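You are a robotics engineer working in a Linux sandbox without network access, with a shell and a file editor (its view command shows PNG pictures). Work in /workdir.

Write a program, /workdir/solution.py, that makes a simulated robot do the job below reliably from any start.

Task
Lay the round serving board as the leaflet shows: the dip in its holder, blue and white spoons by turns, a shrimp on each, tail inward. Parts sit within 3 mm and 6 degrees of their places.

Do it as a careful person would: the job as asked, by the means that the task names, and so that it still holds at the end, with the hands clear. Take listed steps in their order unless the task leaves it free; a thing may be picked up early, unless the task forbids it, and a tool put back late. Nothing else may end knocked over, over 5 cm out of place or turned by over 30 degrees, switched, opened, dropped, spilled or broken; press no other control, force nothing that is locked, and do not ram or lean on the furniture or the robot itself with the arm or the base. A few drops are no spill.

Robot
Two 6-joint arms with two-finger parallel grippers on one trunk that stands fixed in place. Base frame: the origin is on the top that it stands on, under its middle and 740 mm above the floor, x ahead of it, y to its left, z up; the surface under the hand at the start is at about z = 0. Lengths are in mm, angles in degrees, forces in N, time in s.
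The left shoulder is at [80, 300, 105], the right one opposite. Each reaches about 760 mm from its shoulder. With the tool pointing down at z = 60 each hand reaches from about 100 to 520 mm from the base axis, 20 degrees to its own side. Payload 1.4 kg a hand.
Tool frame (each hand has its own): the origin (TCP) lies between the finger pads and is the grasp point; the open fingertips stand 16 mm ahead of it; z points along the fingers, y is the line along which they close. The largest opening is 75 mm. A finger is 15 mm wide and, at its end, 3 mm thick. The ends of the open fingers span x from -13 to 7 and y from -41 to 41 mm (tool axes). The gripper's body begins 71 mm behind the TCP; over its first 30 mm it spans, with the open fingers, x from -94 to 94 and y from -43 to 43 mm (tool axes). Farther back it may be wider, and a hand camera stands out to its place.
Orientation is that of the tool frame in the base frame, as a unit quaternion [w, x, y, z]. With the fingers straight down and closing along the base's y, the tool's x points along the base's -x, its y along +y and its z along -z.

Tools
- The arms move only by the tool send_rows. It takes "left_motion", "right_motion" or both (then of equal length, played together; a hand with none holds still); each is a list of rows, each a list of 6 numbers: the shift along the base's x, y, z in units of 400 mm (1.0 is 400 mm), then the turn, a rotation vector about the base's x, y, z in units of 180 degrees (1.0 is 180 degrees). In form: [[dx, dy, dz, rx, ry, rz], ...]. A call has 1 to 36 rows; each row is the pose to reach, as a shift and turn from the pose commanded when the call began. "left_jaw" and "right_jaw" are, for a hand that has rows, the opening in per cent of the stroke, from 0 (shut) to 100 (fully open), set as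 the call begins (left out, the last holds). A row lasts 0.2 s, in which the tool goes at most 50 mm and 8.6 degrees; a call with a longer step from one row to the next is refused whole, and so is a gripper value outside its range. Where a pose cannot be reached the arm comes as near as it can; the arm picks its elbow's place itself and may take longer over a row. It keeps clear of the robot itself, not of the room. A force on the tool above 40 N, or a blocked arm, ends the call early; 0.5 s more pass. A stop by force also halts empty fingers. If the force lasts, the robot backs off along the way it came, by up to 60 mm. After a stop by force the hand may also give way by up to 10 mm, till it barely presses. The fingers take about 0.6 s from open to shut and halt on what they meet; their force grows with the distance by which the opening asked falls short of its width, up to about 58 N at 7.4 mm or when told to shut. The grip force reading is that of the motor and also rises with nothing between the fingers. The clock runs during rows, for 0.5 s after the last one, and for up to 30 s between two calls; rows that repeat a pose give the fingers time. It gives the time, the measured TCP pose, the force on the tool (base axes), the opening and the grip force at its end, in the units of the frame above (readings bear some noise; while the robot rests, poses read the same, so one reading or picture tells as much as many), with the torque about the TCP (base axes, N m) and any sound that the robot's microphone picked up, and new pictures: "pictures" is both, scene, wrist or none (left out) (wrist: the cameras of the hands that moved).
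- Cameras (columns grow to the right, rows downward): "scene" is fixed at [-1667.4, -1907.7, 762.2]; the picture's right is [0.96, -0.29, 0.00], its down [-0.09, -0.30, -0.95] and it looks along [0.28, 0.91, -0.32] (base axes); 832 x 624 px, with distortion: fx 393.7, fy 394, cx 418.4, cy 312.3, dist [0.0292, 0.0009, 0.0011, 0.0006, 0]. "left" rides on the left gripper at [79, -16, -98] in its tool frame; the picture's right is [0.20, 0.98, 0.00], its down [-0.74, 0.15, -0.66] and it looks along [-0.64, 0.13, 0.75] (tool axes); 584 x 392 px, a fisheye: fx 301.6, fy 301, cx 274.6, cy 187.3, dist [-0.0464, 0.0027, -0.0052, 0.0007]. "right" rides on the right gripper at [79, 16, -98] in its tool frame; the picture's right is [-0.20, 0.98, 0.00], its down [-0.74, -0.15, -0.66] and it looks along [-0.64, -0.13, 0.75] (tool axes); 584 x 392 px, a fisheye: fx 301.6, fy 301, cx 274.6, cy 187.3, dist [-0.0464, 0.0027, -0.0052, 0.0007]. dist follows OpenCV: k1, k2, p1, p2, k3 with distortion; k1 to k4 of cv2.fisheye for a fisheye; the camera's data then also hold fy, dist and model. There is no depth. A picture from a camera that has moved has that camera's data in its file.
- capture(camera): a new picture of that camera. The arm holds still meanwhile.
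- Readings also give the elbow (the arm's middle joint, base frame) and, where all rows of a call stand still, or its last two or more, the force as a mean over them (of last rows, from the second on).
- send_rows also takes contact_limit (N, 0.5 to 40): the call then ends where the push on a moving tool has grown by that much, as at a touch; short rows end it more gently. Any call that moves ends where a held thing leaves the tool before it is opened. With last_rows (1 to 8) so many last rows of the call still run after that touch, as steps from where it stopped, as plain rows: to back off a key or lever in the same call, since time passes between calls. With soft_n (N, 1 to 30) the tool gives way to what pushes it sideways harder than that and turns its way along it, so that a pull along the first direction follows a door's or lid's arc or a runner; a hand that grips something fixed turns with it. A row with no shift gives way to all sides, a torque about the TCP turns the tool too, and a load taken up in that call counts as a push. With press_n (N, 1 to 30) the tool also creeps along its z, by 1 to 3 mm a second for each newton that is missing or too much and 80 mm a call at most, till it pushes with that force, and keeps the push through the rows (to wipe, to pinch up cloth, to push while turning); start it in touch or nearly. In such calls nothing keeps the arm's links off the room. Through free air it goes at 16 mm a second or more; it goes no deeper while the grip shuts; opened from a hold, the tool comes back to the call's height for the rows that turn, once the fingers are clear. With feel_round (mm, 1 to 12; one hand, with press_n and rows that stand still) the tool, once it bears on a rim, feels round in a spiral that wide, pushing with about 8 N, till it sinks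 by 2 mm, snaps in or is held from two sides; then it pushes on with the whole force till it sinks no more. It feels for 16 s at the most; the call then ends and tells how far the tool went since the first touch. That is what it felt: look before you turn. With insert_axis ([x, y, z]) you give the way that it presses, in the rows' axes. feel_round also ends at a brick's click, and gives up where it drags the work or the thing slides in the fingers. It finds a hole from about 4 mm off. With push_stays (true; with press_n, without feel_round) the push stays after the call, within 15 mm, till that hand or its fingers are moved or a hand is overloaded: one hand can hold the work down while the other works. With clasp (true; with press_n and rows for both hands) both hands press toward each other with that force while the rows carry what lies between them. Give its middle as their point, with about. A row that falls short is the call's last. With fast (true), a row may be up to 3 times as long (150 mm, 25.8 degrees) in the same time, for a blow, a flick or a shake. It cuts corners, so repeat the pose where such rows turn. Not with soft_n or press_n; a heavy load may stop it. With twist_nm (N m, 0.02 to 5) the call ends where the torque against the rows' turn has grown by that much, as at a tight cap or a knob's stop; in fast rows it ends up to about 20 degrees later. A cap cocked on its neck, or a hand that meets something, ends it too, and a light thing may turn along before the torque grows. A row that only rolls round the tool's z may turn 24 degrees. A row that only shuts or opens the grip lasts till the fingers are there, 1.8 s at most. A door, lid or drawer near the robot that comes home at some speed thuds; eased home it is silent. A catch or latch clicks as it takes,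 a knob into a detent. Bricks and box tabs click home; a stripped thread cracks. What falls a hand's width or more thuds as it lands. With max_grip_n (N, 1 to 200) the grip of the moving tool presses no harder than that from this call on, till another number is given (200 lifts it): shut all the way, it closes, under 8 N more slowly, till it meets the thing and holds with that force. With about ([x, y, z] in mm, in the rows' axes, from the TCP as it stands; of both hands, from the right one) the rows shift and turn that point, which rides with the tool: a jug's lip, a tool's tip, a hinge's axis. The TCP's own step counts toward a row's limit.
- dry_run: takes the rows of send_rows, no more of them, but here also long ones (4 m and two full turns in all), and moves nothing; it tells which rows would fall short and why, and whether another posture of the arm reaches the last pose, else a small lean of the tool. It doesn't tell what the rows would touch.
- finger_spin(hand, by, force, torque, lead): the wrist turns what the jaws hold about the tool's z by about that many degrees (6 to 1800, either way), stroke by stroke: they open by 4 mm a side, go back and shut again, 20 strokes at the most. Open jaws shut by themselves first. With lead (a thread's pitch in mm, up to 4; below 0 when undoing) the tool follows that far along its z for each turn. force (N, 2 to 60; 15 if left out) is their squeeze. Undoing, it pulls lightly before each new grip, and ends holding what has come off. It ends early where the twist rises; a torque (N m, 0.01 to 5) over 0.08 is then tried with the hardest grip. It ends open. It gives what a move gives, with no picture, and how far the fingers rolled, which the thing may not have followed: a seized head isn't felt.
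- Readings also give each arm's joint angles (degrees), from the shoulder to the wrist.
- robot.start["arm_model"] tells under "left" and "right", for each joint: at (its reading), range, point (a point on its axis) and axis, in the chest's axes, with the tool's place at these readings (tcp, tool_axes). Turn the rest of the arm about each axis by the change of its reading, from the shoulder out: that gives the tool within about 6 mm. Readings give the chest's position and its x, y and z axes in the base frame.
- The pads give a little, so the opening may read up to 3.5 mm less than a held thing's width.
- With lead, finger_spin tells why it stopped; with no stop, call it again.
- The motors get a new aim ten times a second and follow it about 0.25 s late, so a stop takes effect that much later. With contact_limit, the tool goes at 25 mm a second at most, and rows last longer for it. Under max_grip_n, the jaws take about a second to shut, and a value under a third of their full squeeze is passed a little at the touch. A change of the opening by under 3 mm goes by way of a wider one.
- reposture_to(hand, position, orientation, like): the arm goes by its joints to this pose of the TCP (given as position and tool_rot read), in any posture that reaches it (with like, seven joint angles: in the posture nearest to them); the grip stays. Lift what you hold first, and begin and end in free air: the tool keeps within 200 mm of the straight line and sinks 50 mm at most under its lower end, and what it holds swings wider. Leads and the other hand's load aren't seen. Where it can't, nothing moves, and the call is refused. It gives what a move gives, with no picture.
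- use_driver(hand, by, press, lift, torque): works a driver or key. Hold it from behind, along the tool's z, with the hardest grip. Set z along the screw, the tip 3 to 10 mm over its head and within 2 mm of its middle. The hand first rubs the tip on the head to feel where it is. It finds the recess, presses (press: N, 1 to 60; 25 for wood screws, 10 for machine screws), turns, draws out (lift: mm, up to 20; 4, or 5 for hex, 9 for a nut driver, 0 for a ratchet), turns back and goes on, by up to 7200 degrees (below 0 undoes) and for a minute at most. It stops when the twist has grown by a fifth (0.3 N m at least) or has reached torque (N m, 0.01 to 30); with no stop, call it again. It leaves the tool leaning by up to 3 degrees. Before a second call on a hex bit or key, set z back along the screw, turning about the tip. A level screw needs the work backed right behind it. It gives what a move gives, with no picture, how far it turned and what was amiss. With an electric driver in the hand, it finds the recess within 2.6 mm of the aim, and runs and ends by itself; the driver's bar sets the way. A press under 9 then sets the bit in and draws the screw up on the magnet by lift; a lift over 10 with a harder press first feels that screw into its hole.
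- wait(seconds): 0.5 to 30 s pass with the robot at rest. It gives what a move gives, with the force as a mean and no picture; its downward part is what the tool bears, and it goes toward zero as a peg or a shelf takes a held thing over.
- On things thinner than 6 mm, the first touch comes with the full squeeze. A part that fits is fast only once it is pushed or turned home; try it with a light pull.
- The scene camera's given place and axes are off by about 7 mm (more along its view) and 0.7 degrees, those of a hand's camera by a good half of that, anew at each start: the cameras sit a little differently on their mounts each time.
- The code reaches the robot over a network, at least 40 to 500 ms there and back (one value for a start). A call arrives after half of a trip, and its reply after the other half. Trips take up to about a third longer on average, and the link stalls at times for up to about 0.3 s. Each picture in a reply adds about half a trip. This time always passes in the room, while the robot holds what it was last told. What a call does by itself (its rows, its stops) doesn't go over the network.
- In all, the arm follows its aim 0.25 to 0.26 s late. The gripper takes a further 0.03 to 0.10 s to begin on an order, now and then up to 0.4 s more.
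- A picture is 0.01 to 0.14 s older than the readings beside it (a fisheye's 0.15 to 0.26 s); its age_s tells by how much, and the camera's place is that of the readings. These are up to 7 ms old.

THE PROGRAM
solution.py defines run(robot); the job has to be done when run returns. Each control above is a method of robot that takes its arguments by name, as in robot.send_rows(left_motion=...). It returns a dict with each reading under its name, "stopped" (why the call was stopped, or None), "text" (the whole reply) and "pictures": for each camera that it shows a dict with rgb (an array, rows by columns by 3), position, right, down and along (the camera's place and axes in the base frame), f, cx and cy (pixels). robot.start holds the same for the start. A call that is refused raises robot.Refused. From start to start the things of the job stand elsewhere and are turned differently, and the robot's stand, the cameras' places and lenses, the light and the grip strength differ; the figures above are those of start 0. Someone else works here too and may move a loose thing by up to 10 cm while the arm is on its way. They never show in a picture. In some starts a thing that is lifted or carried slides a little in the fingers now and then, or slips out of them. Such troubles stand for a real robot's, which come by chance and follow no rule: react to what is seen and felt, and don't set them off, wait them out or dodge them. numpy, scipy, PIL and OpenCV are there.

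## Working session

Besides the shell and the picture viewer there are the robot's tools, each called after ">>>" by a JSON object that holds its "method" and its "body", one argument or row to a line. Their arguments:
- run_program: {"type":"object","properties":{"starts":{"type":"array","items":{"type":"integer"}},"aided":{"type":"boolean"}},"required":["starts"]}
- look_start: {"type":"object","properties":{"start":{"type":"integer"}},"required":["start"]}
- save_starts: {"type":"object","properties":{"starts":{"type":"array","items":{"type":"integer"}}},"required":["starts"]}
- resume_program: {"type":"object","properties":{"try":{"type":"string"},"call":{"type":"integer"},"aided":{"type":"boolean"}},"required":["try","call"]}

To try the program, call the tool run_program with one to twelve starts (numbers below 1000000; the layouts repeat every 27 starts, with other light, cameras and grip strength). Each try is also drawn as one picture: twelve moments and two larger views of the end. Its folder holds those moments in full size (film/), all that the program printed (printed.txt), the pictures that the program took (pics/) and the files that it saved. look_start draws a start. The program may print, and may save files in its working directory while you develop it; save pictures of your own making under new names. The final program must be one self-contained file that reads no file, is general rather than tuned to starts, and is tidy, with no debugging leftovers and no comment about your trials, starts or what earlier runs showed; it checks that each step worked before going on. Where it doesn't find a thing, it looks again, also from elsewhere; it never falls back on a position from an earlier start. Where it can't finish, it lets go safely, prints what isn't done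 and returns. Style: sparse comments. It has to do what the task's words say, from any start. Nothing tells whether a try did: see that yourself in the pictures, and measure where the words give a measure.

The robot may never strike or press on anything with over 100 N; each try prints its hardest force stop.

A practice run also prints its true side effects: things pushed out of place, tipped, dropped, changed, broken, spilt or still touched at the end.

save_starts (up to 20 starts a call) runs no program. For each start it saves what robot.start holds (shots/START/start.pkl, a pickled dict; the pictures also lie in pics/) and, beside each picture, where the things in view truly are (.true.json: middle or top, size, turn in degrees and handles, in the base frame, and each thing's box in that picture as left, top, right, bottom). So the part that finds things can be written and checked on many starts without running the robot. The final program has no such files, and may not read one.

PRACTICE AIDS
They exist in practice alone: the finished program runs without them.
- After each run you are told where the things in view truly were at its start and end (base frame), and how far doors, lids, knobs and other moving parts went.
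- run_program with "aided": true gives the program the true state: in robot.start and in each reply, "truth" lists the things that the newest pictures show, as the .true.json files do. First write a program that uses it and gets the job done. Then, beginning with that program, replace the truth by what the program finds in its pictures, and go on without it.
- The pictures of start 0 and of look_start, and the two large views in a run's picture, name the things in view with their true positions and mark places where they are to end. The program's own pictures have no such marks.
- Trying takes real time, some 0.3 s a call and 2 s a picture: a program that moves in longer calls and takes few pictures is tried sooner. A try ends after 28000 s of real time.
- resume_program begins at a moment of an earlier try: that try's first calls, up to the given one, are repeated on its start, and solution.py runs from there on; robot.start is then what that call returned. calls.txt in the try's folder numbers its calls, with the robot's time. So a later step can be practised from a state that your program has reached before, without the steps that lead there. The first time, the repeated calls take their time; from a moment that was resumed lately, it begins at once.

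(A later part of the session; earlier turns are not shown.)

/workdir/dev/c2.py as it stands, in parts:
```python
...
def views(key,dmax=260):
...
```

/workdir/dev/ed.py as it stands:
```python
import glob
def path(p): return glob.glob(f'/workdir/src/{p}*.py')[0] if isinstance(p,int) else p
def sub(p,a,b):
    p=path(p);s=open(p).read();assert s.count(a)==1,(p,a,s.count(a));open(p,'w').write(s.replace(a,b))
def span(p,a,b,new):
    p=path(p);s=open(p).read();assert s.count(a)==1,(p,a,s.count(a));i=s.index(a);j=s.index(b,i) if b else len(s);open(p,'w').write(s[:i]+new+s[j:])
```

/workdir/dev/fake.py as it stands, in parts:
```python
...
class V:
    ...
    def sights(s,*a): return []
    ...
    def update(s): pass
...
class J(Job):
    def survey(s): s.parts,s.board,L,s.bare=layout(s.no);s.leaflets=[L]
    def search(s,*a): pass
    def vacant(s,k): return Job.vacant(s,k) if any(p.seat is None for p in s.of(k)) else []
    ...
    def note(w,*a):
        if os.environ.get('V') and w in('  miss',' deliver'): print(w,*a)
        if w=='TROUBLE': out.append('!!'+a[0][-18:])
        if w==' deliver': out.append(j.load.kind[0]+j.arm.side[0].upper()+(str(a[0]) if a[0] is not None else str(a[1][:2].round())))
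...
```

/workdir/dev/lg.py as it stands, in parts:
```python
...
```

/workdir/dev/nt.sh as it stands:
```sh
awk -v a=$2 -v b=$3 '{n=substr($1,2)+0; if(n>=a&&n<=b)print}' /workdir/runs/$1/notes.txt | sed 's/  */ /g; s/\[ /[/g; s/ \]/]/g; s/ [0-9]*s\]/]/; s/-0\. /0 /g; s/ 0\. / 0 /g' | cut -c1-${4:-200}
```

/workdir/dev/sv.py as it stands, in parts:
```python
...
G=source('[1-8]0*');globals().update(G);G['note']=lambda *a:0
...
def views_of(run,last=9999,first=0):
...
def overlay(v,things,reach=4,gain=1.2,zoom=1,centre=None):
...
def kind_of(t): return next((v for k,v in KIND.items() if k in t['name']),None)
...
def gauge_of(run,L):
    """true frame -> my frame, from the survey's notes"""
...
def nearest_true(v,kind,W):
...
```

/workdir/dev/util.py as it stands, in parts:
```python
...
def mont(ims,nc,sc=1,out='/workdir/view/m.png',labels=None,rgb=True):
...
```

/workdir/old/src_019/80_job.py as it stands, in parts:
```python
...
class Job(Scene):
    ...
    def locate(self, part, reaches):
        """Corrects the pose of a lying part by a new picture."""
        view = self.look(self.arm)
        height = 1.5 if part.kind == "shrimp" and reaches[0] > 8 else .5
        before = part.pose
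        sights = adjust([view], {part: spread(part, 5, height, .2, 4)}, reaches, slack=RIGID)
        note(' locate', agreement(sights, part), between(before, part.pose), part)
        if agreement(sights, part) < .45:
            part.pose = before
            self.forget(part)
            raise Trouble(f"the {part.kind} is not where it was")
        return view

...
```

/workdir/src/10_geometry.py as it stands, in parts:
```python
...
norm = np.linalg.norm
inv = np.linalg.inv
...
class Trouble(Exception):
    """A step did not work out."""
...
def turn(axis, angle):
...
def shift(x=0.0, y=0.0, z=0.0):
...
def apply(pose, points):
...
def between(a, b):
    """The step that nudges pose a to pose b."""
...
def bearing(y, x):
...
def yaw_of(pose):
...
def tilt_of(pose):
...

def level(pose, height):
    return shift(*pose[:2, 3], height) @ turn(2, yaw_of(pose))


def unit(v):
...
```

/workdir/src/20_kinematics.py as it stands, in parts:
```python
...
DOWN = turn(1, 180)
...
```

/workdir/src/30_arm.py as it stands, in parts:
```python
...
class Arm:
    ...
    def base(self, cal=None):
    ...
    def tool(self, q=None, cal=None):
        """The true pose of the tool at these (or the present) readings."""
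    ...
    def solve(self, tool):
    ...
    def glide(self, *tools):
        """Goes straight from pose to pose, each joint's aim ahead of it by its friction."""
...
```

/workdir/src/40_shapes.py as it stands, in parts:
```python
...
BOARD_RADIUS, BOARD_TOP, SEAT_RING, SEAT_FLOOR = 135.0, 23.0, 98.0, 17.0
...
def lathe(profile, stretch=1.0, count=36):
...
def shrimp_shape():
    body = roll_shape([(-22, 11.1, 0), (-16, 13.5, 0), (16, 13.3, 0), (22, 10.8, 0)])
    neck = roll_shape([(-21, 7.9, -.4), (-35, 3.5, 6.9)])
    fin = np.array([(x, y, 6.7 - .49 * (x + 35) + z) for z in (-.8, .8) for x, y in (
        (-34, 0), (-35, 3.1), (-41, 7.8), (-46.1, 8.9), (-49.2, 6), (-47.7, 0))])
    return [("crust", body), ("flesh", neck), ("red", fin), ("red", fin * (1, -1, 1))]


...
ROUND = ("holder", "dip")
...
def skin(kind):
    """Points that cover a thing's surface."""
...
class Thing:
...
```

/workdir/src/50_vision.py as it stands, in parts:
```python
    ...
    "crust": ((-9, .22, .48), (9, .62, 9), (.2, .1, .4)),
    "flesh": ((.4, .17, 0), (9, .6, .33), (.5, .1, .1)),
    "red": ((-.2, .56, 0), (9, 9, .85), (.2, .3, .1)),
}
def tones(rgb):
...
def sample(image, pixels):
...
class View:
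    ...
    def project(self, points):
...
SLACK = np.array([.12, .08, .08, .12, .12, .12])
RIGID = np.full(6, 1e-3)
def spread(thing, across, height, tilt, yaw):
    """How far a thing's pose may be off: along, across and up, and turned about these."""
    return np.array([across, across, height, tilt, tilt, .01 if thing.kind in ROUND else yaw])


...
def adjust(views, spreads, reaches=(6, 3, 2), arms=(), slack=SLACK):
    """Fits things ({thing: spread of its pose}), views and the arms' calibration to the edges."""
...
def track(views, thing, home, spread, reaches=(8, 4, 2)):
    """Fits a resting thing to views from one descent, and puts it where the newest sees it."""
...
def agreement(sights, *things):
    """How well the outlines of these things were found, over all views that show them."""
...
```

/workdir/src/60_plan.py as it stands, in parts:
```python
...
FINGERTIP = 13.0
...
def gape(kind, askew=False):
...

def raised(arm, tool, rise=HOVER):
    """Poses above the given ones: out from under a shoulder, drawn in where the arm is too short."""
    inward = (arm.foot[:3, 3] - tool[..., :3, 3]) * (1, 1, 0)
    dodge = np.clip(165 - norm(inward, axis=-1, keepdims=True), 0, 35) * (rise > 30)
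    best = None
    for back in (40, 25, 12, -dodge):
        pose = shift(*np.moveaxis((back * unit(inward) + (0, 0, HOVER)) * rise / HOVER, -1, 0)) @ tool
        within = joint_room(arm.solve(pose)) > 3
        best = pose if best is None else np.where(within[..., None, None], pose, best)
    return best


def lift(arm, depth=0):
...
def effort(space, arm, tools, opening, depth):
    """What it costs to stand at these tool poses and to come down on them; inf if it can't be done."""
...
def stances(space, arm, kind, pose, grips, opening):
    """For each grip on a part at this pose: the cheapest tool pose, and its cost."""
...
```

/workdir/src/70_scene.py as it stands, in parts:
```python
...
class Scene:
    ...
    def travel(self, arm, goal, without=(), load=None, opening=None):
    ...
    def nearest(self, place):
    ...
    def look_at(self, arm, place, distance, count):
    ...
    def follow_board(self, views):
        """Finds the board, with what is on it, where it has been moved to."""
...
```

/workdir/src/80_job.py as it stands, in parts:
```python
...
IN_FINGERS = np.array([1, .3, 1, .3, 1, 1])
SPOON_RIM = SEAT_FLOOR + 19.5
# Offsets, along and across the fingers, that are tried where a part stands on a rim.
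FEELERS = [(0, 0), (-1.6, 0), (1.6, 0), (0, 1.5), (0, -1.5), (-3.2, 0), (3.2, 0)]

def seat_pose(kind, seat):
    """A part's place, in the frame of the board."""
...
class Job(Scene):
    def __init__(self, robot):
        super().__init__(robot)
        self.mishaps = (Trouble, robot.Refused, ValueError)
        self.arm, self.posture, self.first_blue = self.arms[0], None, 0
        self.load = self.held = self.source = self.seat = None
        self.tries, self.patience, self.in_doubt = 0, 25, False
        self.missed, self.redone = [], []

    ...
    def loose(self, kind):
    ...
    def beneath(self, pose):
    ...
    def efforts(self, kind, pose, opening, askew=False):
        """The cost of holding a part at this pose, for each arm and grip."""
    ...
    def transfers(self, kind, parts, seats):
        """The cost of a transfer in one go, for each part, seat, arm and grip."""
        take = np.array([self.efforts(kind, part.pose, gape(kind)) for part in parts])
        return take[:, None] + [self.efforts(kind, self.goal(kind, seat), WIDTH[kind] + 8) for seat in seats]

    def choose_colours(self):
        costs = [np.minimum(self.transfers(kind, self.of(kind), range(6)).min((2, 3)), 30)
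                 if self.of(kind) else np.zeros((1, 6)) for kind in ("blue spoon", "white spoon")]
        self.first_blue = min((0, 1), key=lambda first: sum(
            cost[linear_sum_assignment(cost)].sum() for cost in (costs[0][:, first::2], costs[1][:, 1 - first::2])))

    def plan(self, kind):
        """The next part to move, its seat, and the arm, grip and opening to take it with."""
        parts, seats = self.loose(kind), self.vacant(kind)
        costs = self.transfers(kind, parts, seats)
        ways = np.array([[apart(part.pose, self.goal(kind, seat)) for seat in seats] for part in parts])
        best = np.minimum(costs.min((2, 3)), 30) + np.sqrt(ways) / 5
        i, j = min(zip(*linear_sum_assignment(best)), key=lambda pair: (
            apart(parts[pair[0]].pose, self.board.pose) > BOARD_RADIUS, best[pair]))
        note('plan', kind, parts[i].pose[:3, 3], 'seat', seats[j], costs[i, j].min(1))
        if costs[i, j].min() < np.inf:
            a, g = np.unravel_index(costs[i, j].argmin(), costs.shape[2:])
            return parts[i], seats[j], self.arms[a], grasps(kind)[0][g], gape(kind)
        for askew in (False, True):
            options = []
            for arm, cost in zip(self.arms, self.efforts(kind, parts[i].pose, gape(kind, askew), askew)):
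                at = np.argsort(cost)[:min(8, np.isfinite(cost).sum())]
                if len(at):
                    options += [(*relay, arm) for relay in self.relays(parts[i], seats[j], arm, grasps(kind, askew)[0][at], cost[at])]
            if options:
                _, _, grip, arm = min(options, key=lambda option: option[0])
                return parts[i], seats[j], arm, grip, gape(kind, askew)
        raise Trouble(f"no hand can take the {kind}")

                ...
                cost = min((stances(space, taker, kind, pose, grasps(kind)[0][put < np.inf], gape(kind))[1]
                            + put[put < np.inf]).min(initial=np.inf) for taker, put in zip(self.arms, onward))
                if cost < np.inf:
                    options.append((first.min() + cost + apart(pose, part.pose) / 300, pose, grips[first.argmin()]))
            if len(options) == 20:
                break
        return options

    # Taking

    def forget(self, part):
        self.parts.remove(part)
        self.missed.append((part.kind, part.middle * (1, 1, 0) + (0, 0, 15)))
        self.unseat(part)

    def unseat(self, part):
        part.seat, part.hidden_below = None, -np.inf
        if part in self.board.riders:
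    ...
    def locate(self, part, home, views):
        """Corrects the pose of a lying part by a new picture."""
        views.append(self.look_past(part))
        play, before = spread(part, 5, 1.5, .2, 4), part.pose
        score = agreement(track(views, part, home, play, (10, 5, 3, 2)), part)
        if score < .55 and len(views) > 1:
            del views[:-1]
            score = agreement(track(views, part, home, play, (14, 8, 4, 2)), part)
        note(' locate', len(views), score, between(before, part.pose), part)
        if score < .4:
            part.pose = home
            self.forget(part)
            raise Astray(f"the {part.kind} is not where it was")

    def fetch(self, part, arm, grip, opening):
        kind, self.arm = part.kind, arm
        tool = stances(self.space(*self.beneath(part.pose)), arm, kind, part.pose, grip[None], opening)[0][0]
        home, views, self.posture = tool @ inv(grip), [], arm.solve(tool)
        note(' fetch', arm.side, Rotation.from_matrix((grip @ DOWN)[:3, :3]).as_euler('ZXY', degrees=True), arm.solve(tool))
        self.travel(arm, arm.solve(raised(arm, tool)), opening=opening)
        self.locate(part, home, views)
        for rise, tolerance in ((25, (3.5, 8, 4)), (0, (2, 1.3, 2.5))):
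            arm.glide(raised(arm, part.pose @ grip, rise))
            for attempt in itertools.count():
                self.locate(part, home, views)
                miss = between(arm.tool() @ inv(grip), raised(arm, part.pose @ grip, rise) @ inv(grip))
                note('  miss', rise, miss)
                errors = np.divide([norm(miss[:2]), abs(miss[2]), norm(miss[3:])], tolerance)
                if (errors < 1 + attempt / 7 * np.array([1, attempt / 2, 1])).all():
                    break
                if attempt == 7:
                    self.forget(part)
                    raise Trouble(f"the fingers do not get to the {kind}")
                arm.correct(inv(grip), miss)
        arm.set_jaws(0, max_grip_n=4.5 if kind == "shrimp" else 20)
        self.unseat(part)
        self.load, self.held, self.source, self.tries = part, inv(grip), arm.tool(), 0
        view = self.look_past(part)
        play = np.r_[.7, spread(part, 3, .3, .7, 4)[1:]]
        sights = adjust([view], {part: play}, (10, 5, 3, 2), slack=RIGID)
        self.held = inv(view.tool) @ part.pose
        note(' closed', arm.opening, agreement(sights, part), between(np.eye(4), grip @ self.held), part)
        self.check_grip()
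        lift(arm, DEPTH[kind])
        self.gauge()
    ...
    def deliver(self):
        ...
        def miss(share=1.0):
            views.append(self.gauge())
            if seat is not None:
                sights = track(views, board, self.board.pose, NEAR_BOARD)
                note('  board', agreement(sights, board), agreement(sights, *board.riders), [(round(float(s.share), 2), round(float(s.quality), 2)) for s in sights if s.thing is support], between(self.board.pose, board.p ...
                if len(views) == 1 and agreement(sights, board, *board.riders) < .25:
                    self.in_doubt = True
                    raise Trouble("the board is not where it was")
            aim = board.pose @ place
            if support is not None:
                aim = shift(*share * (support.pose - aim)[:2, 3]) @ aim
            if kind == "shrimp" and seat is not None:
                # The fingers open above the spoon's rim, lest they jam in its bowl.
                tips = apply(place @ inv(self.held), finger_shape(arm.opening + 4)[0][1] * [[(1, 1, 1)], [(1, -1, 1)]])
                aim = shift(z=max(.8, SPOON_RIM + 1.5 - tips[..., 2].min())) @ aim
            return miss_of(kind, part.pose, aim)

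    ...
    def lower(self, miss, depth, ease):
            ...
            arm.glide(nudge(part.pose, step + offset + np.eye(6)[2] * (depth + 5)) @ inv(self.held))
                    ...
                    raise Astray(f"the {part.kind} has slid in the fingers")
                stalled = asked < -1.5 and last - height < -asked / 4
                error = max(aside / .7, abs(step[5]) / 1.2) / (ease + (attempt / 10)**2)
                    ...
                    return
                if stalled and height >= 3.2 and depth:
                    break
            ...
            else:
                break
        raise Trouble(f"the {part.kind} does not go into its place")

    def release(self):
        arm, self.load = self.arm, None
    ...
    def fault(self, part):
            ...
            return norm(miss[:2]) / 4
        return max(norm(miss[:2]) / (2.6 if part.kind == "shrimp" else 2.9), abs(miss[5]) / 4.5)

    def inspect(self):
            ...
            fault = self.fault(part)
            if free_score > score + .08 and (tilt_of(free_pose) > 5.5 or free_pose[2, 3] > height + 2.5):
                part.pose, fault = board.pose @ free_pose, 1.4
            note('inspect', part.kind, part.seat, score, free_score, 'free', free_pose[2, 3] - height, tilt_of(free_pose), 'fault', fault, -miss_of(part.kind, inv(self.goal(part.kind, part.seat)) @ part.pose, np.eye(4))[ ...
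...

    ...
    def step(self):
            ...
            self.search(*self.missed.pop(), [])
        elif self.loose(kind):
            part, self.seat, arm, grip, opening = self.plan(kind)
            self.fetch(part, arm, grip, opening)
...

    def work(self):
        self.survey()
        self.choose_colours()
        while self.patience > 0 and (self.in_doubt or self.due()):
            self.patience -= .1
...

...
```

```bash
cd /workdir/dev; cat > e5.py <<'E'
"""roll of shrimps as single views show it"""
from sv import *
import re
def roll(p): return bearing(p[2,1],p[2,2])
for run in sys.argv[1:]:
    S,V,L=views_of(run,9999,300);W=gauge_of(run,L);kind=None;out=[]
    for l in open(f'/workdir/runs/{run}/notes.txt'):
        i=int(l[1:].split()[0]);w=l.split()[2:]
        if w[0]=='plan':
            if out: print(run[4:],*out)
            kind=w[1];views=[];out=[];ng=0
        if kind!='shrimp' or i not in V: continue
        if w[0] in('locate','closed','gauge'):
            v=V[i];t=nearest_true(v,'shrimp',W);tt=min([x for x in v.truth if kind_of(x)=='shrimp'],key=lambda x:norm(x['centre']-v.tool[:3,3]))['tilt']
            if w[0]=='gauge':
                ng+=1
                if ng>2: continue
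            if w[0]=='locate':
                views.append(v)
                if len(views)>3: continue
                if len(views)==1: home=t.pose;out.append('[%d]'%i)
                vs=views;t.pose=home;sl=SLACK
            else: vs=[v];t.pose=v.tool@held;sl=RIGID
            r=[]
            for rl in(.2,20):
                p=spread(t,5,1.5,.2,4);p[3]=rl;c=[copy.copy(x) for x in vs];u=copy.copy(t)
                sc=agreement([s for s in adjust(c,{u:p},(10,5,3,2),slack=sl) if s.view is c[-1]],u);r.append((sc,roll(u.pose)))
                if rl<1: held=inv(c[-1].tool)@u.pose
            out.append('%s %.2f>%.2f %+3.0f/%d'%(w[0][0],r[0][0],r[1][0],r[1][1],tt))
E
(OMP_NUM_THREADS=1 python e5.py 021_start26 021_start4 > /tmp/a.txt &  OMP_NUM_THREADS=1 python e5.py 021_start16 021_start20 021_start23 021_start24 >/tmp/b.txt; wait); cat /tmp/a.txt /tmp/b.txt | sed 's/ 0\./ ./g; s/>0\./>./g'
```

```text
start26 [509] l .96>.96  +0/0 l .94>.94  +2/0 l .89>.89  +1/0 c .93>.93  -1/1 g .91>.93  -1/1 g .84>.84  -1/0
start26 [533] l .90>.91  +2/0 l .86>.85  +1/0 l .79>.80  +1/0 c .74>.78  -2/0 g .80>.80  -2/0 g .81>.82  +1/3
start26 [555] l .94>.95  +2/0 l .89>.88  +3/0 l .83>.83  +2/0 c .93>.93  +0/0 g .88>.88  -1/0 g .86>.89  -0/1
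start26 [577] l .93>.93  +1/0 l .89>.89  +0/0 l .81>.82  -1/0 c .83>.84  -2/0 g .84>.85  -1/1 g .69>.67  -2/1
start26 [600] l .95>.95  +0/0 l .93>.93  +0/0 l .96>.96  +0/0 c .86>.87  +0/1 g .86>.87  -1/1 g .75>.76  +2/1
start26 [626] l .94>.94  -1/0 l .89>.89  -0/0 l .75>.75  -1/0 c .74>.76  -3/0 g .76>.75  -2/0 g .73>.72  -4/1
start26 [646] l .87>.87  -0/0 l .89>.89  +0/0 l .91>.91  -0/0 c .09>.13  -2/0 g .16>.14  -2/0 g .22>.25  -2/5
start26 [683] l .84>.84  -7/10 l .73>.73  -8/10 l .46>.50 -10/10 c .33>.33 -10/10 g .39>.33  -5/10 g .28>.28  -0/10
start26 [703] l .80>.79  -1/0 l .78>.79  -2/0 l .39>.39  +0/0 c .24>.27  +0/0 g .27>.25  -0/3 g .32>.33  -2/3
start26 [777] l .70>.79 -18/23 l .40>.60 -19/23 l .36>.45 -18/38 c .23>.24  +2/34 g .22>.23  +3/33 g .30>.30 +12/17
start26 [818] l .66>.85 -35/36 l .60>.85 -35/36 l .52>.61 -31/40
start26 [843] l .62>.81 -31/36 l .43>.51 -21/36 l .31>.37 -16/43
start26 [854] l .81>.79  -7/12 l .57>.59 -10/12 l .30>.33  -8/44
start26 [867] l .69>.67  +7/36 l .41>.50 -17/36 l .03>.02 -17/38
start26 [878] l .67>.67  +9/34 l .43>.39  -2/34 l .39>.42  -7/43
start26 [891] l .70>.69  +1/36 l .42>.47 -17/36 l .48>.54 -19/36
start4 [334] l .68>.69  +3/0 l .66>.67  +3/0 l .57>.58  +2/0 c .46>.45  +1/0 g .85>.84  +1/0 g .93>.93  -1/1
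start4 [360] l .88>.88  +1/0 l .86>.87  +1/0 l .75>.78  +1/0 c .80>.81  +0/0 g .00>.00  -1/1 g .00>.00  -1/1
start4 [388] l .87>.87  -0/0 l .84>.84  +0/0 l .52>.52  -0/0 c .28>.28  +0/0 g .33>.34  +2/0 g .29>.33  +6/1
start4 [414] l .94>.94  +0/0 l .96>.96  -0/0 l .89>.90  -1/0 c .81>.84  -2/1 g .82>.81  -2/1 g .80>.83  -2/1
start4 [436] l .89>.90  +0/0 l .94>.94  -0/0 l .79>.79  +0/0 c .81>.78  -1/0 g .86>.85  -1/1 g .53>.55  -8/7
start16 [303] l .93>.94  -1/0 l .88>.87  -2/0 l .86>.90  -2/0 c .80>.77  -2/1 g .78>.74  -1/1 g .82>.82  -1/1
start16 [329] l .94>.94  +1/0 l .90>.90  -0/0 l .77>.77  -1/0 c .78>.78  -4/0 g .77>.76  -4/1 g .70>.73  -3/1
start16 [354] l .92>.92  -1/0 l .88>.90  -1/0 l .89>.88  -1/0 c .81>.79  -3/0 g .78>.85  -2/1 g .78>.80  -1/2
start16 [385] l .87>.87  -1/0 l .95>.94  -1/0 l .93>.93  -0/0 c .90>.89  -1/1 g .91>.91  -1/1 g .81>.86  -2/1
start16 [409] l .84>.84  +0/0 l .81>.82  -0/0 l .80>.81  +0/0 c .66>.66  -0/1 g .75>.74  -1/1 g .56>.57  -1/0
start20 [300] l .84>.85  +0/0 l .86>.87  +2/0 l .64>.62  +1/0 c .38>.40  -9/1 g .41>.36  +7/0 g .46>.48  +6/1
start20 [331] l .82>.82  +2/0 l .87>.87  +1/0 l .69>.69  +1/0 c .70>.64  -2/0 g .59>.59  -2/0 g .65>.65  -2/1
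start20 [362] l .90>.91  -1/0 l .83>.85  -2/0 l .81>.80  -2/0 c .27>.25  -0/1 g .21>.17  -1/1 g .17>.15  -1/1
start20 [384] l .78>.78  +2/0 l .87>.87  +1/0 l .60>.61  +1/0 c .42>.40  +8/0 g .53>.53  +3/1 g .44>.51 +15/1
start20 [410] l .96>.97  +0/0 l .94>.93  +0/0 l .92>.92  +0/0 c .88>.93  -3/0 g .92>.93  -1/0 g .81>.83  -2/1
start20 [437] l .82>.82  -0/0 l .89>.89  -0/0 l .92>.92  -0/0 c .86>.85  -2/1 g .90>.91  -3/0 g .80>.81  -1/0
start20 [503] l .83>.83  +1/0 l .85>.84  +3/0 l .49>.50  +2/0 c .28>.28  -1/5 g .31>.29  +3/6 g .31>.30  +7/6
start20 [525] l .93>.93  -0/0 l .94>.95  -0/0 l .90>.90  +1/2 c .87>.85  +3/5
start23 g .27>.27 +18/1
start23 [306] l .92>.92  -0/0 l .83>.83  -1/0 l .84>.81  -1/0 c .78>.75  -3/1 g .70>.67  -2/0 g .77>.80  -3/1
start23 [332] l .87>.87  -3/0 l .87>.87  -1/0 l .79>.80  -1/0 c .76>.70  -4/0 g .85>.84  -3/1 g .75>.72  -3/1
start23 [360] l .90>.88  +1/0 l .92>.92  +0/0 l .83>.82  +0/0 c .72>.72  +1/1 g .72>.71  -0/1 g .88>.90  -0/2
start23 [383] l .89>.87  -3/0 l .77>.77  -2/0 l .80>.78  -2/0 c .70>.79  -5/1 g .73>.79  -4/1 g .70>.67  -3/1
start24 [352] l .96>.95  -0/0 l .95>.95  +0/0 l .96>.96  +0/0 c .33>.35  +3/1 g .39>.40 -13/1 g .44>.45 +11/2
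start24 [376] l .93>.94  +1/0 l .88>.89  +1/0 l .86>.86  -0/0 c .83>.83  -2/0 g .68>.68  -3/1 g .86>.87  -3/1
start24 [400] l .91>.89  -2/0 l .91>.91  +0/0 l .89>.87  +0/0 c .76>.77  -1/1 g .87>.89  -2/1 g .82>.82  -1/2
start24 [427] l .91>.89  -1/0 l .84>.80  -1/0 l .84>.87  -2/0 c .15>.16  -0/1 g .14>.12  -0/1 g .10>.09  -1/0
start24 [455] l .92>.90  +1/0 l .73>.75  -1/0 l .56>.57  -1/0 c .52>.47  -6/0 g .55>.56  -1/0 g .51>.54  +4/1
start24 [484] l .84>.84  +1/0
start24 [491] l .96>.96  +1/0 l .95>.95  +0/0 l .93>.93  +1/0 c .92>.91  -1/0 g .95>.95  +0/0 g .91>.93  -2/4
```

```bash
cd /workdir/dev; cat > e6.py <<'E'
from sv import *
ims=[]
for a in sys.argv[1:]:
    run,i=a.split(':');i=int(i)
    i=next(int(l[1:].split()[0]) for l in open(f'/workdir/runs/{run}/notes.txt') if int(l[1:].split()[0])>=i and 'gauge' in l)
    S,V,L=views_of(run,i,i-8);W=gauge_of(run,L);v=V[i-2];t=nearest_true(v,'shrimp',W)
    track([V[i-8],V[i-6]],t,t.pose,spread(t,5,1.5,.2,4),(10,5,3,2));h=inv(v.tool)@t.pose
    v=V[i];t.pose=v.tool@h
    ims+=[overlay(v,[t],4,1.5,2,t.middle)];p=v.project(apply(t.pose,[(0,0,13),(0,11,6),(15,0,13)]));print(a,i,tones(sample(v.rgb,p[None])[0]/v.arm.grey).tolist().__repr__()[:0],tones(sample(v.rgb,p[None])[0]/v.arm.grey).round(2).ravel())
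mont(ims,3,.75)
E
python e6.py 021_start26:646 021_start24:427 021_start20:362 021_start4:388 021_start26:703 021_start24:376; for a in 26:646 24:427 20:362 4:388 24:376 24:352 20:300 20:384; do sh nt.sh 021_start${a%:*} $((${a#*:}-3)) ${a#*:} | grep fetch; done
```

```text
021_start26:646 658  [-0.54  0.33  0.49 -1.15  0.19  0.2  -0.01  0.42  0.52]
021_start24:427 439  [-0.1   0.32  0.41 -0.62  0.32  0.55  0.31  0.28  0.27]
021_start20:362 372  [-0.47  0.33  0.39 -0.7   0.3   0.55  0.04  0.34  0.4 ]
021_start4:388 400  [ 0.15  0.38  0.6  -0.02  0.33  0.72  0.2   0.46  0.79]
021_start26:703 711  [-0.05  0.36  0.48 -0.81  0.4   0.95  0.01  0.45  0.74]
021_start24:376 386  [-0.49  0.37  0.69 -0.98  0.35  0.71 -0.39  0.36  0.46]
[643] fetch left [180. 0 -8.] [-54.5 60.4 -55.8 78. -5.9 67.7]
[425] fetch left [0 0 -24.] [-66. 44. -24.8 44.5 1.8 2.1]
[359] fetch left [0 0 -16.] [-44.3 59.8 -54.4 72.2 -11.1 43.7]
[386] fetch right [180. 0 8.] [-50.5 35.4 -8.1 62.4 -6.9 -98.2]
[374] fetch left [0 0 -8.] [-60.9 36.8 -14.2 58.9 -3.9 40.1]
[350] fetch left [0 0 8.] [-55.8 20. 14.2 52.1 -7. -99.4]
[298] fetch left [180. 0 8.] [-57.7 14.5 22.8 49.3 -7.6 -108.]
[382] fetch left [180. 0 -0.] [-45.5 48.9 -33.5 73.7 0.2 -37.7]
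```

View /workdir/view/m.png

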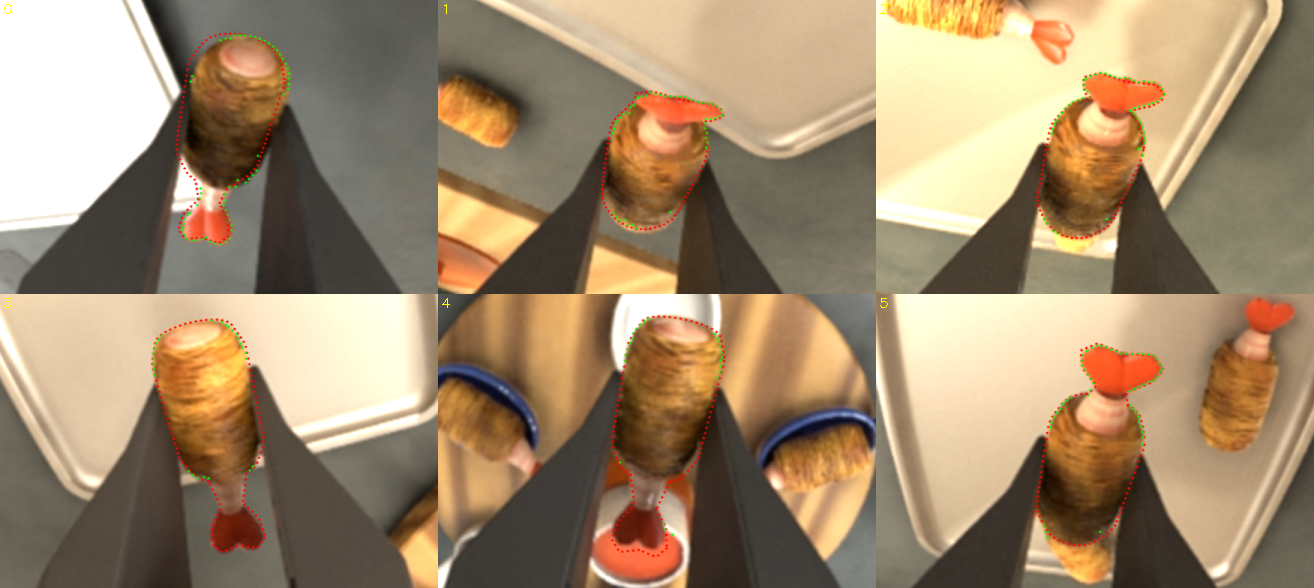

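```bash
cd /workdir/dev; cat > e7.py <<'E'
"""collect in-hand shrimp views"""
from sv import *
D=[]
for run in sys.argv[1:]:
    S,V,L=views_of(run,9999,290);W=gauge_of(run,L);kind=None
    for l in open(f'/workdir/runs/{run}/notes.txt'):
        i=int(l[1:].split()[0]);w=l.split()[2:]
        if w[0]=='plan': kind=w[1];views=[];g=[]
        if kind!='shrimp' or i not in V: continue
        if w[0]=='locate': views.append(V[i])
        if w[0]=='closed' and len(views)>2:
            t=nearest_true(views[0],'shrimp',W);track(views[:2],t,t.pose,spread(t,5,1.5,.2,4),(10,5,3,2))
            for v in views: v.slack=np.zeros(6);v.update()
            D.append((run[9:]+':%d'%i,t.pose,views[:2]+views[-1:],V[i],g,float(w[2])))
        if w[0]=='gauge' and len(g)<4: g.append(V[i])
    del V,L
def test(name):
    R=[]
    for n,p,views,c,g,s0 in D:
        t=Thing('shrimp',p);vs=[copy.copy(v) for v in views];a=agreement(track(vs,t,p,spread(t,5,1.5,.2,4),(10,5,3,2)),t)
        b=agreement(adjust([c],{t:np.r_[.7,spread(t,3,.3,.7,4)[1:]]},(10,5,3,2),slack=RIGID),t);h=inv(c.tool)@t.pose;r=[]
        for v in g: t.pose=v.tool@h;r.append(agreement(v.sights([t],2),t))
        R.append((a,b,np.mean(r or [0]),s0))
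    R=np.array(R);print(name,R.mean(0),np.percentile(R,15,axis=0),[(D[k][0],R[k].round(2).tolist()) for k in np.argsort(R[:,1])[:4]],flush=True)
C=G['COLOURS'];test('now')
C['red']=((-1.6,.56,0),(9,9,.85),(.2,.3,.1));test('red')
C['flesh']=((-.9,.17,0),(9,.6,.33),(.5,.1,.1));test('flesh')
C['red']=((-1.6,.56,-.15),(9,9,.85),(.2,.3,.1));C['flesh']=((-.9,.13,-.08),(9,.6,.33),(.5,.1,.1));test('both2')
C['crust']=((-9,.22,.38),(9,.62,9),(.2,.1,.5));test('crust')
E
python e7.py 021_start{26,4,20,24,16}
```

```text
now [0.75 0.68 0.59 0.68] [0.55 0.33 0.27 0.34] [('26:709', [0.4, 0.24, 0.28, 0.26]), ('20:511', [0.47, 0.26, 0.08, 0.26]), ('26:795', [0.38, 0.27, 0.1, 0.25]), ('26:910', [0.51, 0.27, 0.04, 0.27])]
red [0.8  0.75 0.65 0.68] [0.65 0.59 0.49 0.34] [('26:795', [0.48, 0.42, 0.4, 0.25]), ('4:344', [0.57, 0.46, 0.82, 0.67]), ('26:709', [0.62, 0.5, 0.45, 0.26]), ('26:689', [0.6, 0.55, 0.47, 0.35])]
flesh [0.83 0.78 0.69 0.68] [0.71 0.69 0.58 0.34] [('26:795', [0.51, 0.39, 0.43, 0.25]), ('4:344', [0.61, 0.47, 0.84, 0.67]), ('24:463', [0.61, 0.58, 0.28, 0.59]), ('26:709', [0.7, 0.62, 0.56, 0.26])]
both2 [0.83 0.78 0.68 0.68] [0.71 0.67 0.57 0.34] [('26:795', [0.52, 0.39, 0.42, 0.25]), ('4:344', [0.59, 0.44, 0.83, 0.67]), ('24:463', [0.61, 0.58, 0.28, 0.59]), ('26:709', [0.7, 0.61, 0.55, 0.26])]
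crust [0.88 0.83 0.74 0.68] [0.77 0.73 0.62 0.34] [('26:795', [0.51, 0.42, 0.44, 0.25]), ('4:344', [0.61, 0.53, 0.9, 0.67]), ('24:463', [0.73, 0.6, 0.32, 0.59]), ('26:689', [0.76, 0.67, 0.62, 0.35])]
```

```bash
cd /workdir; cp -r src old/src_021; cd dev; cat > /tmp/ed1.py <<'E'
from ed import *
sub(50,'''    "flesh": ((.4, .17, 0), (9, .6, .33), (.5, .1, .1)),
''','''    "flesh": ((-.9, .17, 0), (9, .6, .33), (.5, .1, .1)),
    "tail": ((-1.6, .56, 0), (9, 9, .85), (.2, .3, .1)),
''')
sub(40,'("red", fin), ("red", fin','("tail", fin), ("tail", fin')
sub(50,'''    return np.array([across, across, height, tilt, tilt, .01 if thing.kind in ROUND else yaw])
''','''    roll = tilt * (4 if thing.kind == "shrimp" else 1)
    return np.array([across, across, height, roll, tilt, .01 if thing.kind in ROUND else yaw])
''')
sub(10,'''def level(pose''','''def roll_of(pose):
    return bearing(pose[2, 1], pose[2, 2])


def level(pose''')
sub(60,'''def raised(arm''','''def upright(part):
    """The pose that a grip goes by: a shrimp is taken from above even where it has rolled over."""
    return part.pose @ turn(0, -roll_of(part.pose) * (part.kind == "shrimp"))


def raised(arm''')
sub(80,'self.efforts(kind, part.pose, gape(kind))','self.efforts(kind, upright(part), gape(kind))')
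sub(80,'self.efforts(kind, parts[i].pose, gape','self.efforts(kind, upright(parts[i]), gape')
span(80,'''        play, before = spread(part, 5''','''        score = agreement(track(views, part, home, play, (10''','''        before = part.pose
        play = spread(part, 5, 1.5, .2, 4)
        if part.kind == "shrimp":
            track(views[:2], part, home, play + 20 * np.eye(6)[3], (10, 5, 3, 2))
            if abs(roll_of(part.pose) - roll_of(home)) > 5:
                home = part.pose
''')
span(80,'''        tool = stances(self.space(*self.beneath(part.pose)), arm, kind, part.pose''','''                if attempt == 7:''','''        tool = stances(self.space(*self.beneath(part.pose)), arm, kind, upright(part), grip[None], opening)[0][0]
        home = tool @ inv(grip) if kind in ROUND else part.pose
        views, self.posture = [], arm.solve(tool)
        note(' fetch', arm.side, Rotation.from_matrix((grip @ DOWN)[:3, :3]).as_euler('ZXY', degrees=True), arm.solve(tool))
        self.travel(arm, arm.solve(raised(arm, tool)), opening=opening)
        self.locate(part, home, views)
        for rise, tolerance in ((25, (3.5, 3.5, 8, 4)), (0, (2, 1.1 if kind == "shrimp" else 2, 1.3, 2.5))):
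            arm.glide(raised(arm, upright(part) @ grip, rise))
            for attempt in itertools.count():
                self.locate(part, home, views)
                miss = between(arm.tool() @ inv(grip), raised(arm, upright(part) @ grip, rise) @ inv(grip))
                note('  miss', rise, miss)
                errors = np.abs([norm(miss[:2]), miss[:3] @ tool[:3, 1], miss[2], norm(miss[3:])]) / tolerance
                if (errors < 1 + attempt / 7 * np.array([1, 2, attempt / 2, 1])).all():
                    break
''')
sub(80,'''part, inv(grip), arm.tool(), 0''','''part, inv(arm.tool()) @ part.pose, arm.tool(), 0''')
sub(80,'SPOON_RIM + 1.5 -','SPOON_RIM + 4 -')
span(80,'''                stalled = asked < -1.5''','''                if stalled and height >= 3.2''','''                stalled = asked < -1 and last - height < -asked / 4
                error = max(aside / .7, abs(step[5]) / 1.2) / (ease + (attempt / 10)**2)
                if (height < 1.2 or stalled and height < 3.2) and error < (2 if depth else 1):
                    return
''')
sub(80,'''            else:
                break
        raise Trouble(f"the {part.kind} does not go''','''            else:
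                if height < 3.2:
                    return
                break
        raise Trouble(f"the {part.kind} does not go''')
sub(80,'''                if len(views) == 1 and agreement(sights, board, *board.riders) < .25:
                    self.in_doubt = True
                    raise Trouble("the board is not where it was")
''','''                gone = [s for s in sights if s.thing is support and s.share > .25 and s.quality < .25]
                if len(views) == 1 and (gone or agreement(sights, board, *board.riders) < .25):
                    self.in_doubt = True
                    raise Trouble("the board is not as it was")
''')
sub(80,'''(2.6 if part.kind == "shrimp" else 2.9), abs(miss[5]) / 4.5)''','''(2.3 if part.kind == "shrimp" else 2.6), abs(miss[5]) / 4.2)''')
sub(80,'''            if free_score > score + .08 and (tilt_of(free_pose) > 5.5 or free_pose[2, 3] > height + 2.5):
''','''            askew = tilt_of(free_pose) > 5 or free_pose[2, 3] > height + 2.5
            if askew and free_score > score + (-.02 if part.kind == "shrimp" else .08):
''')
sub(80,'''    def choose_colours(self):''','''    def choose_colours(self):
        """Picks the seats for the blue spoons."""''')
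sub(80,'''    # Taking
''','''    def elbow_room(self, pose):
        """How far the spoons on a board at this pose keep from the axes of the arms' feet."""
        spoons = apply(pose @ seat_pose("blue spoon", np.arange(6)), skin("blue spoon"))
        return min(norm((spoons - arm.base()[:3, 3])[..., :2], axis=2).min() for arm in self.arms)

    def make_room(self):
        """Draws the empty board a little away from an arm's foot, by its middle hollow."""
        board, space = self.board, self.space(self.board)
        arm = self.arm = self.nearest(board.middle)

        def cost(move):
            pose = shift(*move) @ board.pose
            spare = space.tree.query(apply(pose, board.points))[0].min()
            return norm(move) + 3 * max(FOOT_ROOM + 6 - self.elbow_room(pose), 0) + max(6 - spare, 0)

        move = min(lathe([(length, 0) for length in range(6, 34, 3)]), key=cost)
        headings = bearing(move[1], move[0]) + np.array([-105, -90, -75, 75, 90, 105])
        tools = shift(*board.pose[:2, 3], SEAT_FLOOR + 1.5 + FINGERTIP) @ turn(2, headings) @ DOWN
        tool = tools[effort(space, arm, tools, 4, 6).argmin()]
        note('make room', self.elbow_room(board.pose), move, arm.solve(tool), effort(space, arm, tools, 4, 6), board)
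        self.travel(arm, arm.solve(raised(arm, tool)), opening=4)
        arm.glide(tool)
        note(' down', between(arm.tool(), tool))
        self.in_doubt = True
        for _ in range(4):
            left = norm(move) + 18 - unit(move) @ (arm.tool() - tool)[:3, 3]
            note(' left', left, between(arm.tool(), tool))
            if left > 2:
                beyond = unit(move) @ (arm.tool(arm.aim) - tool)[:3, 3] + min(left, 10 if _ else 60)
                arm.glide(shift(*unit(move) * beyond) @ tool)
        arm.glide(tool)
        lift(arm)
        board.move(shift(*move) @ board.pose)
        self.follow_board(self.look_at(arm, board.middle, 260, 4))
        note(' room', self.elbow_room(board.pose), board.pose[:3, 3], yaw_of(board.pose), board)
        self.in_doubt = False

    # Taking
''')
sub(80,'''SPOON_RIM = SEAT_FLOOR + 19.5
''','''SPOON_RIM = SEAT_FLOOR + 19.5
FOOT_ROOM = 59.0
''')
sub(80,'''        elif self.loose(kind):
''','''        elif self.draws < 3 and not self.board.riders and self.elbow_room(self.board.pose) < FOOT_ROOM:
            self.draws += 1
            self.make_room()
        elif self.loose(kind):
            if kind == "blue spoon" and not any("spoon" in part.kind for part in self.board.riders):
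                self.choose_colours()
''')
sub(80,'''        self.survey()
        self.choose_colours()
''','''        self.survey()
''')
sub(80,'''self.tries, self.patience, self.in_doubt = 0, 25, False''','''self.tries, self.draws, self.patience, self.in_doubt = 0, 0, 25, False''')
E
python /tmp/ed1.py 2>&1 | tail -3 || true; PYTHONPATH=. python /tmp/ed1.py; sed -i "s/    def search(s,\*a): pass/    def search(s,*a): pass\n    def follow_board(s,*a): pass/; s/if w=='TROUBLE'/if w=='make room': out.append('ROOM %.0f %s %s %s'%(a[0],a[1].round(),a[2].round(),a[3].round(1)))\n        if w=='TROUBLE'/" fake.py; python fake.py 18 11 7 25 4
```

```text
  File "/tmp/ed1.py", line 1, in <module>
    from ed import *
ModuleNotFoundError: No module named 'ed'
18 ROOM 38 [ 17. -21.   0.] [ -3.  -1.  37.  54.  -0. -27.] [inf inf 0.5 0.4 0.4 0.4] hL0 dL0 bL5 bL3 bL1 wL4 wL2 wL0 sL0 sL5 sR1 sL4 sR2 !!et to the shrimp') robot 656 s, cpu 23
11 ROOM 41 [23.  8.  0.] [-23.  -1.  37.  54.  -0.  32.] [0.4 0.4 0.4 0.4 inf inf] hR0 dR0 bR2 bR4 bR0 wR3 wR5 wR1 sR0 sR4 sR1 sR2 sR5 sR3 robot 654 s, cpu 20
7 ROOM 50 [15.  0.  0.] [-28.   1.  35.  54.  -0.  47.] [0.4 0.4 0.4 0.4 0.4 1.3] hR0 dR0 bR2 bR4 bR0 wR1 wR3 wR5 sR5 sR0 sR4 sR1 sR2 sR3 robot 630 s, cpu 22
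25 ROOM 51 [  5. -14.   0.] [-11.   2.  34.  54.  -0. -15.] [inf inf inf 0.4 0.4 0.4] hL0 dL0 bL4 bL0 bL2 wL5 wL1 wL[402. 608.] wL3 sL1 sL3 sR2 sL5 sL4 sR0 robot 722 s, cpu 27
4 ROOM 52 [11. 10.  0.] [-23.   2.  34.  54.  -0.  12.] [0.4 0.4 0.4 inf inf inf] hR0 dR0 bR2 bR4 bR0 wR3 wR5 wL[287. -19.] wR1 sR0 sR1 sR3 sR2 sR5 sR4 robot 631 s, cpu 37
```

```bash
cd /workdir/dev; V=1 python fake.py 18 | tail -14 | cut -c1-200
```

```text
  miss [-0.88 -1.57 -6.04 -0.4   0.23 -0.04]
  miss [ 1.18  1.55  5.9   0.94 -0.73 -0.02]
  miss [-0.89 -1.58 -5.95 -0.4   0.23 -0.04]
  miss [ 0.96  1.67  5.92  0.98 -0.66  0.  ]
  miss 25 [-1.6  -0.93 -0.1  -0.01  0.04 -0.22]
  miss 0 [-1.36 -1.13  0.02 -0.03  0.03 -0.18]
  miss 0 [ 1.42  1.12  0.41  0.19 -0.22  0.24]
  miss 0 [ 0.6   0.79 -2.96  0.25  0.14  0.09]
  miss 0 [ 0.25 -1.89  7.46 -0.72 -0.35 -0.12]
  miss 0 [-1.91  1.9  -9.29  0.91  0.74 -0.07]
  miss 0 [ 1.52 -2.81  8.43 -0.93 -0.67 -0.04]
  miss 0 [-1.47  2.28 -8.51  0.98  0.58  0.03]
  miss 0 [ 1.47 -2.25  7.91 -0.78 -0.66  0.  ]
18 ROOM 38 [ 17. -21.   0.] [ -3.  -1.  37.  54.  -0. -27.] [inf inf 0.5 0.4 0.4 0.4] hL0 dL0 bL5 bL3 bL1 wL4 wL2 wL0 sL0 sL5 sR1 sL4 sR2 !!et to the shrimp') robot 656 s, cpu 24
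```

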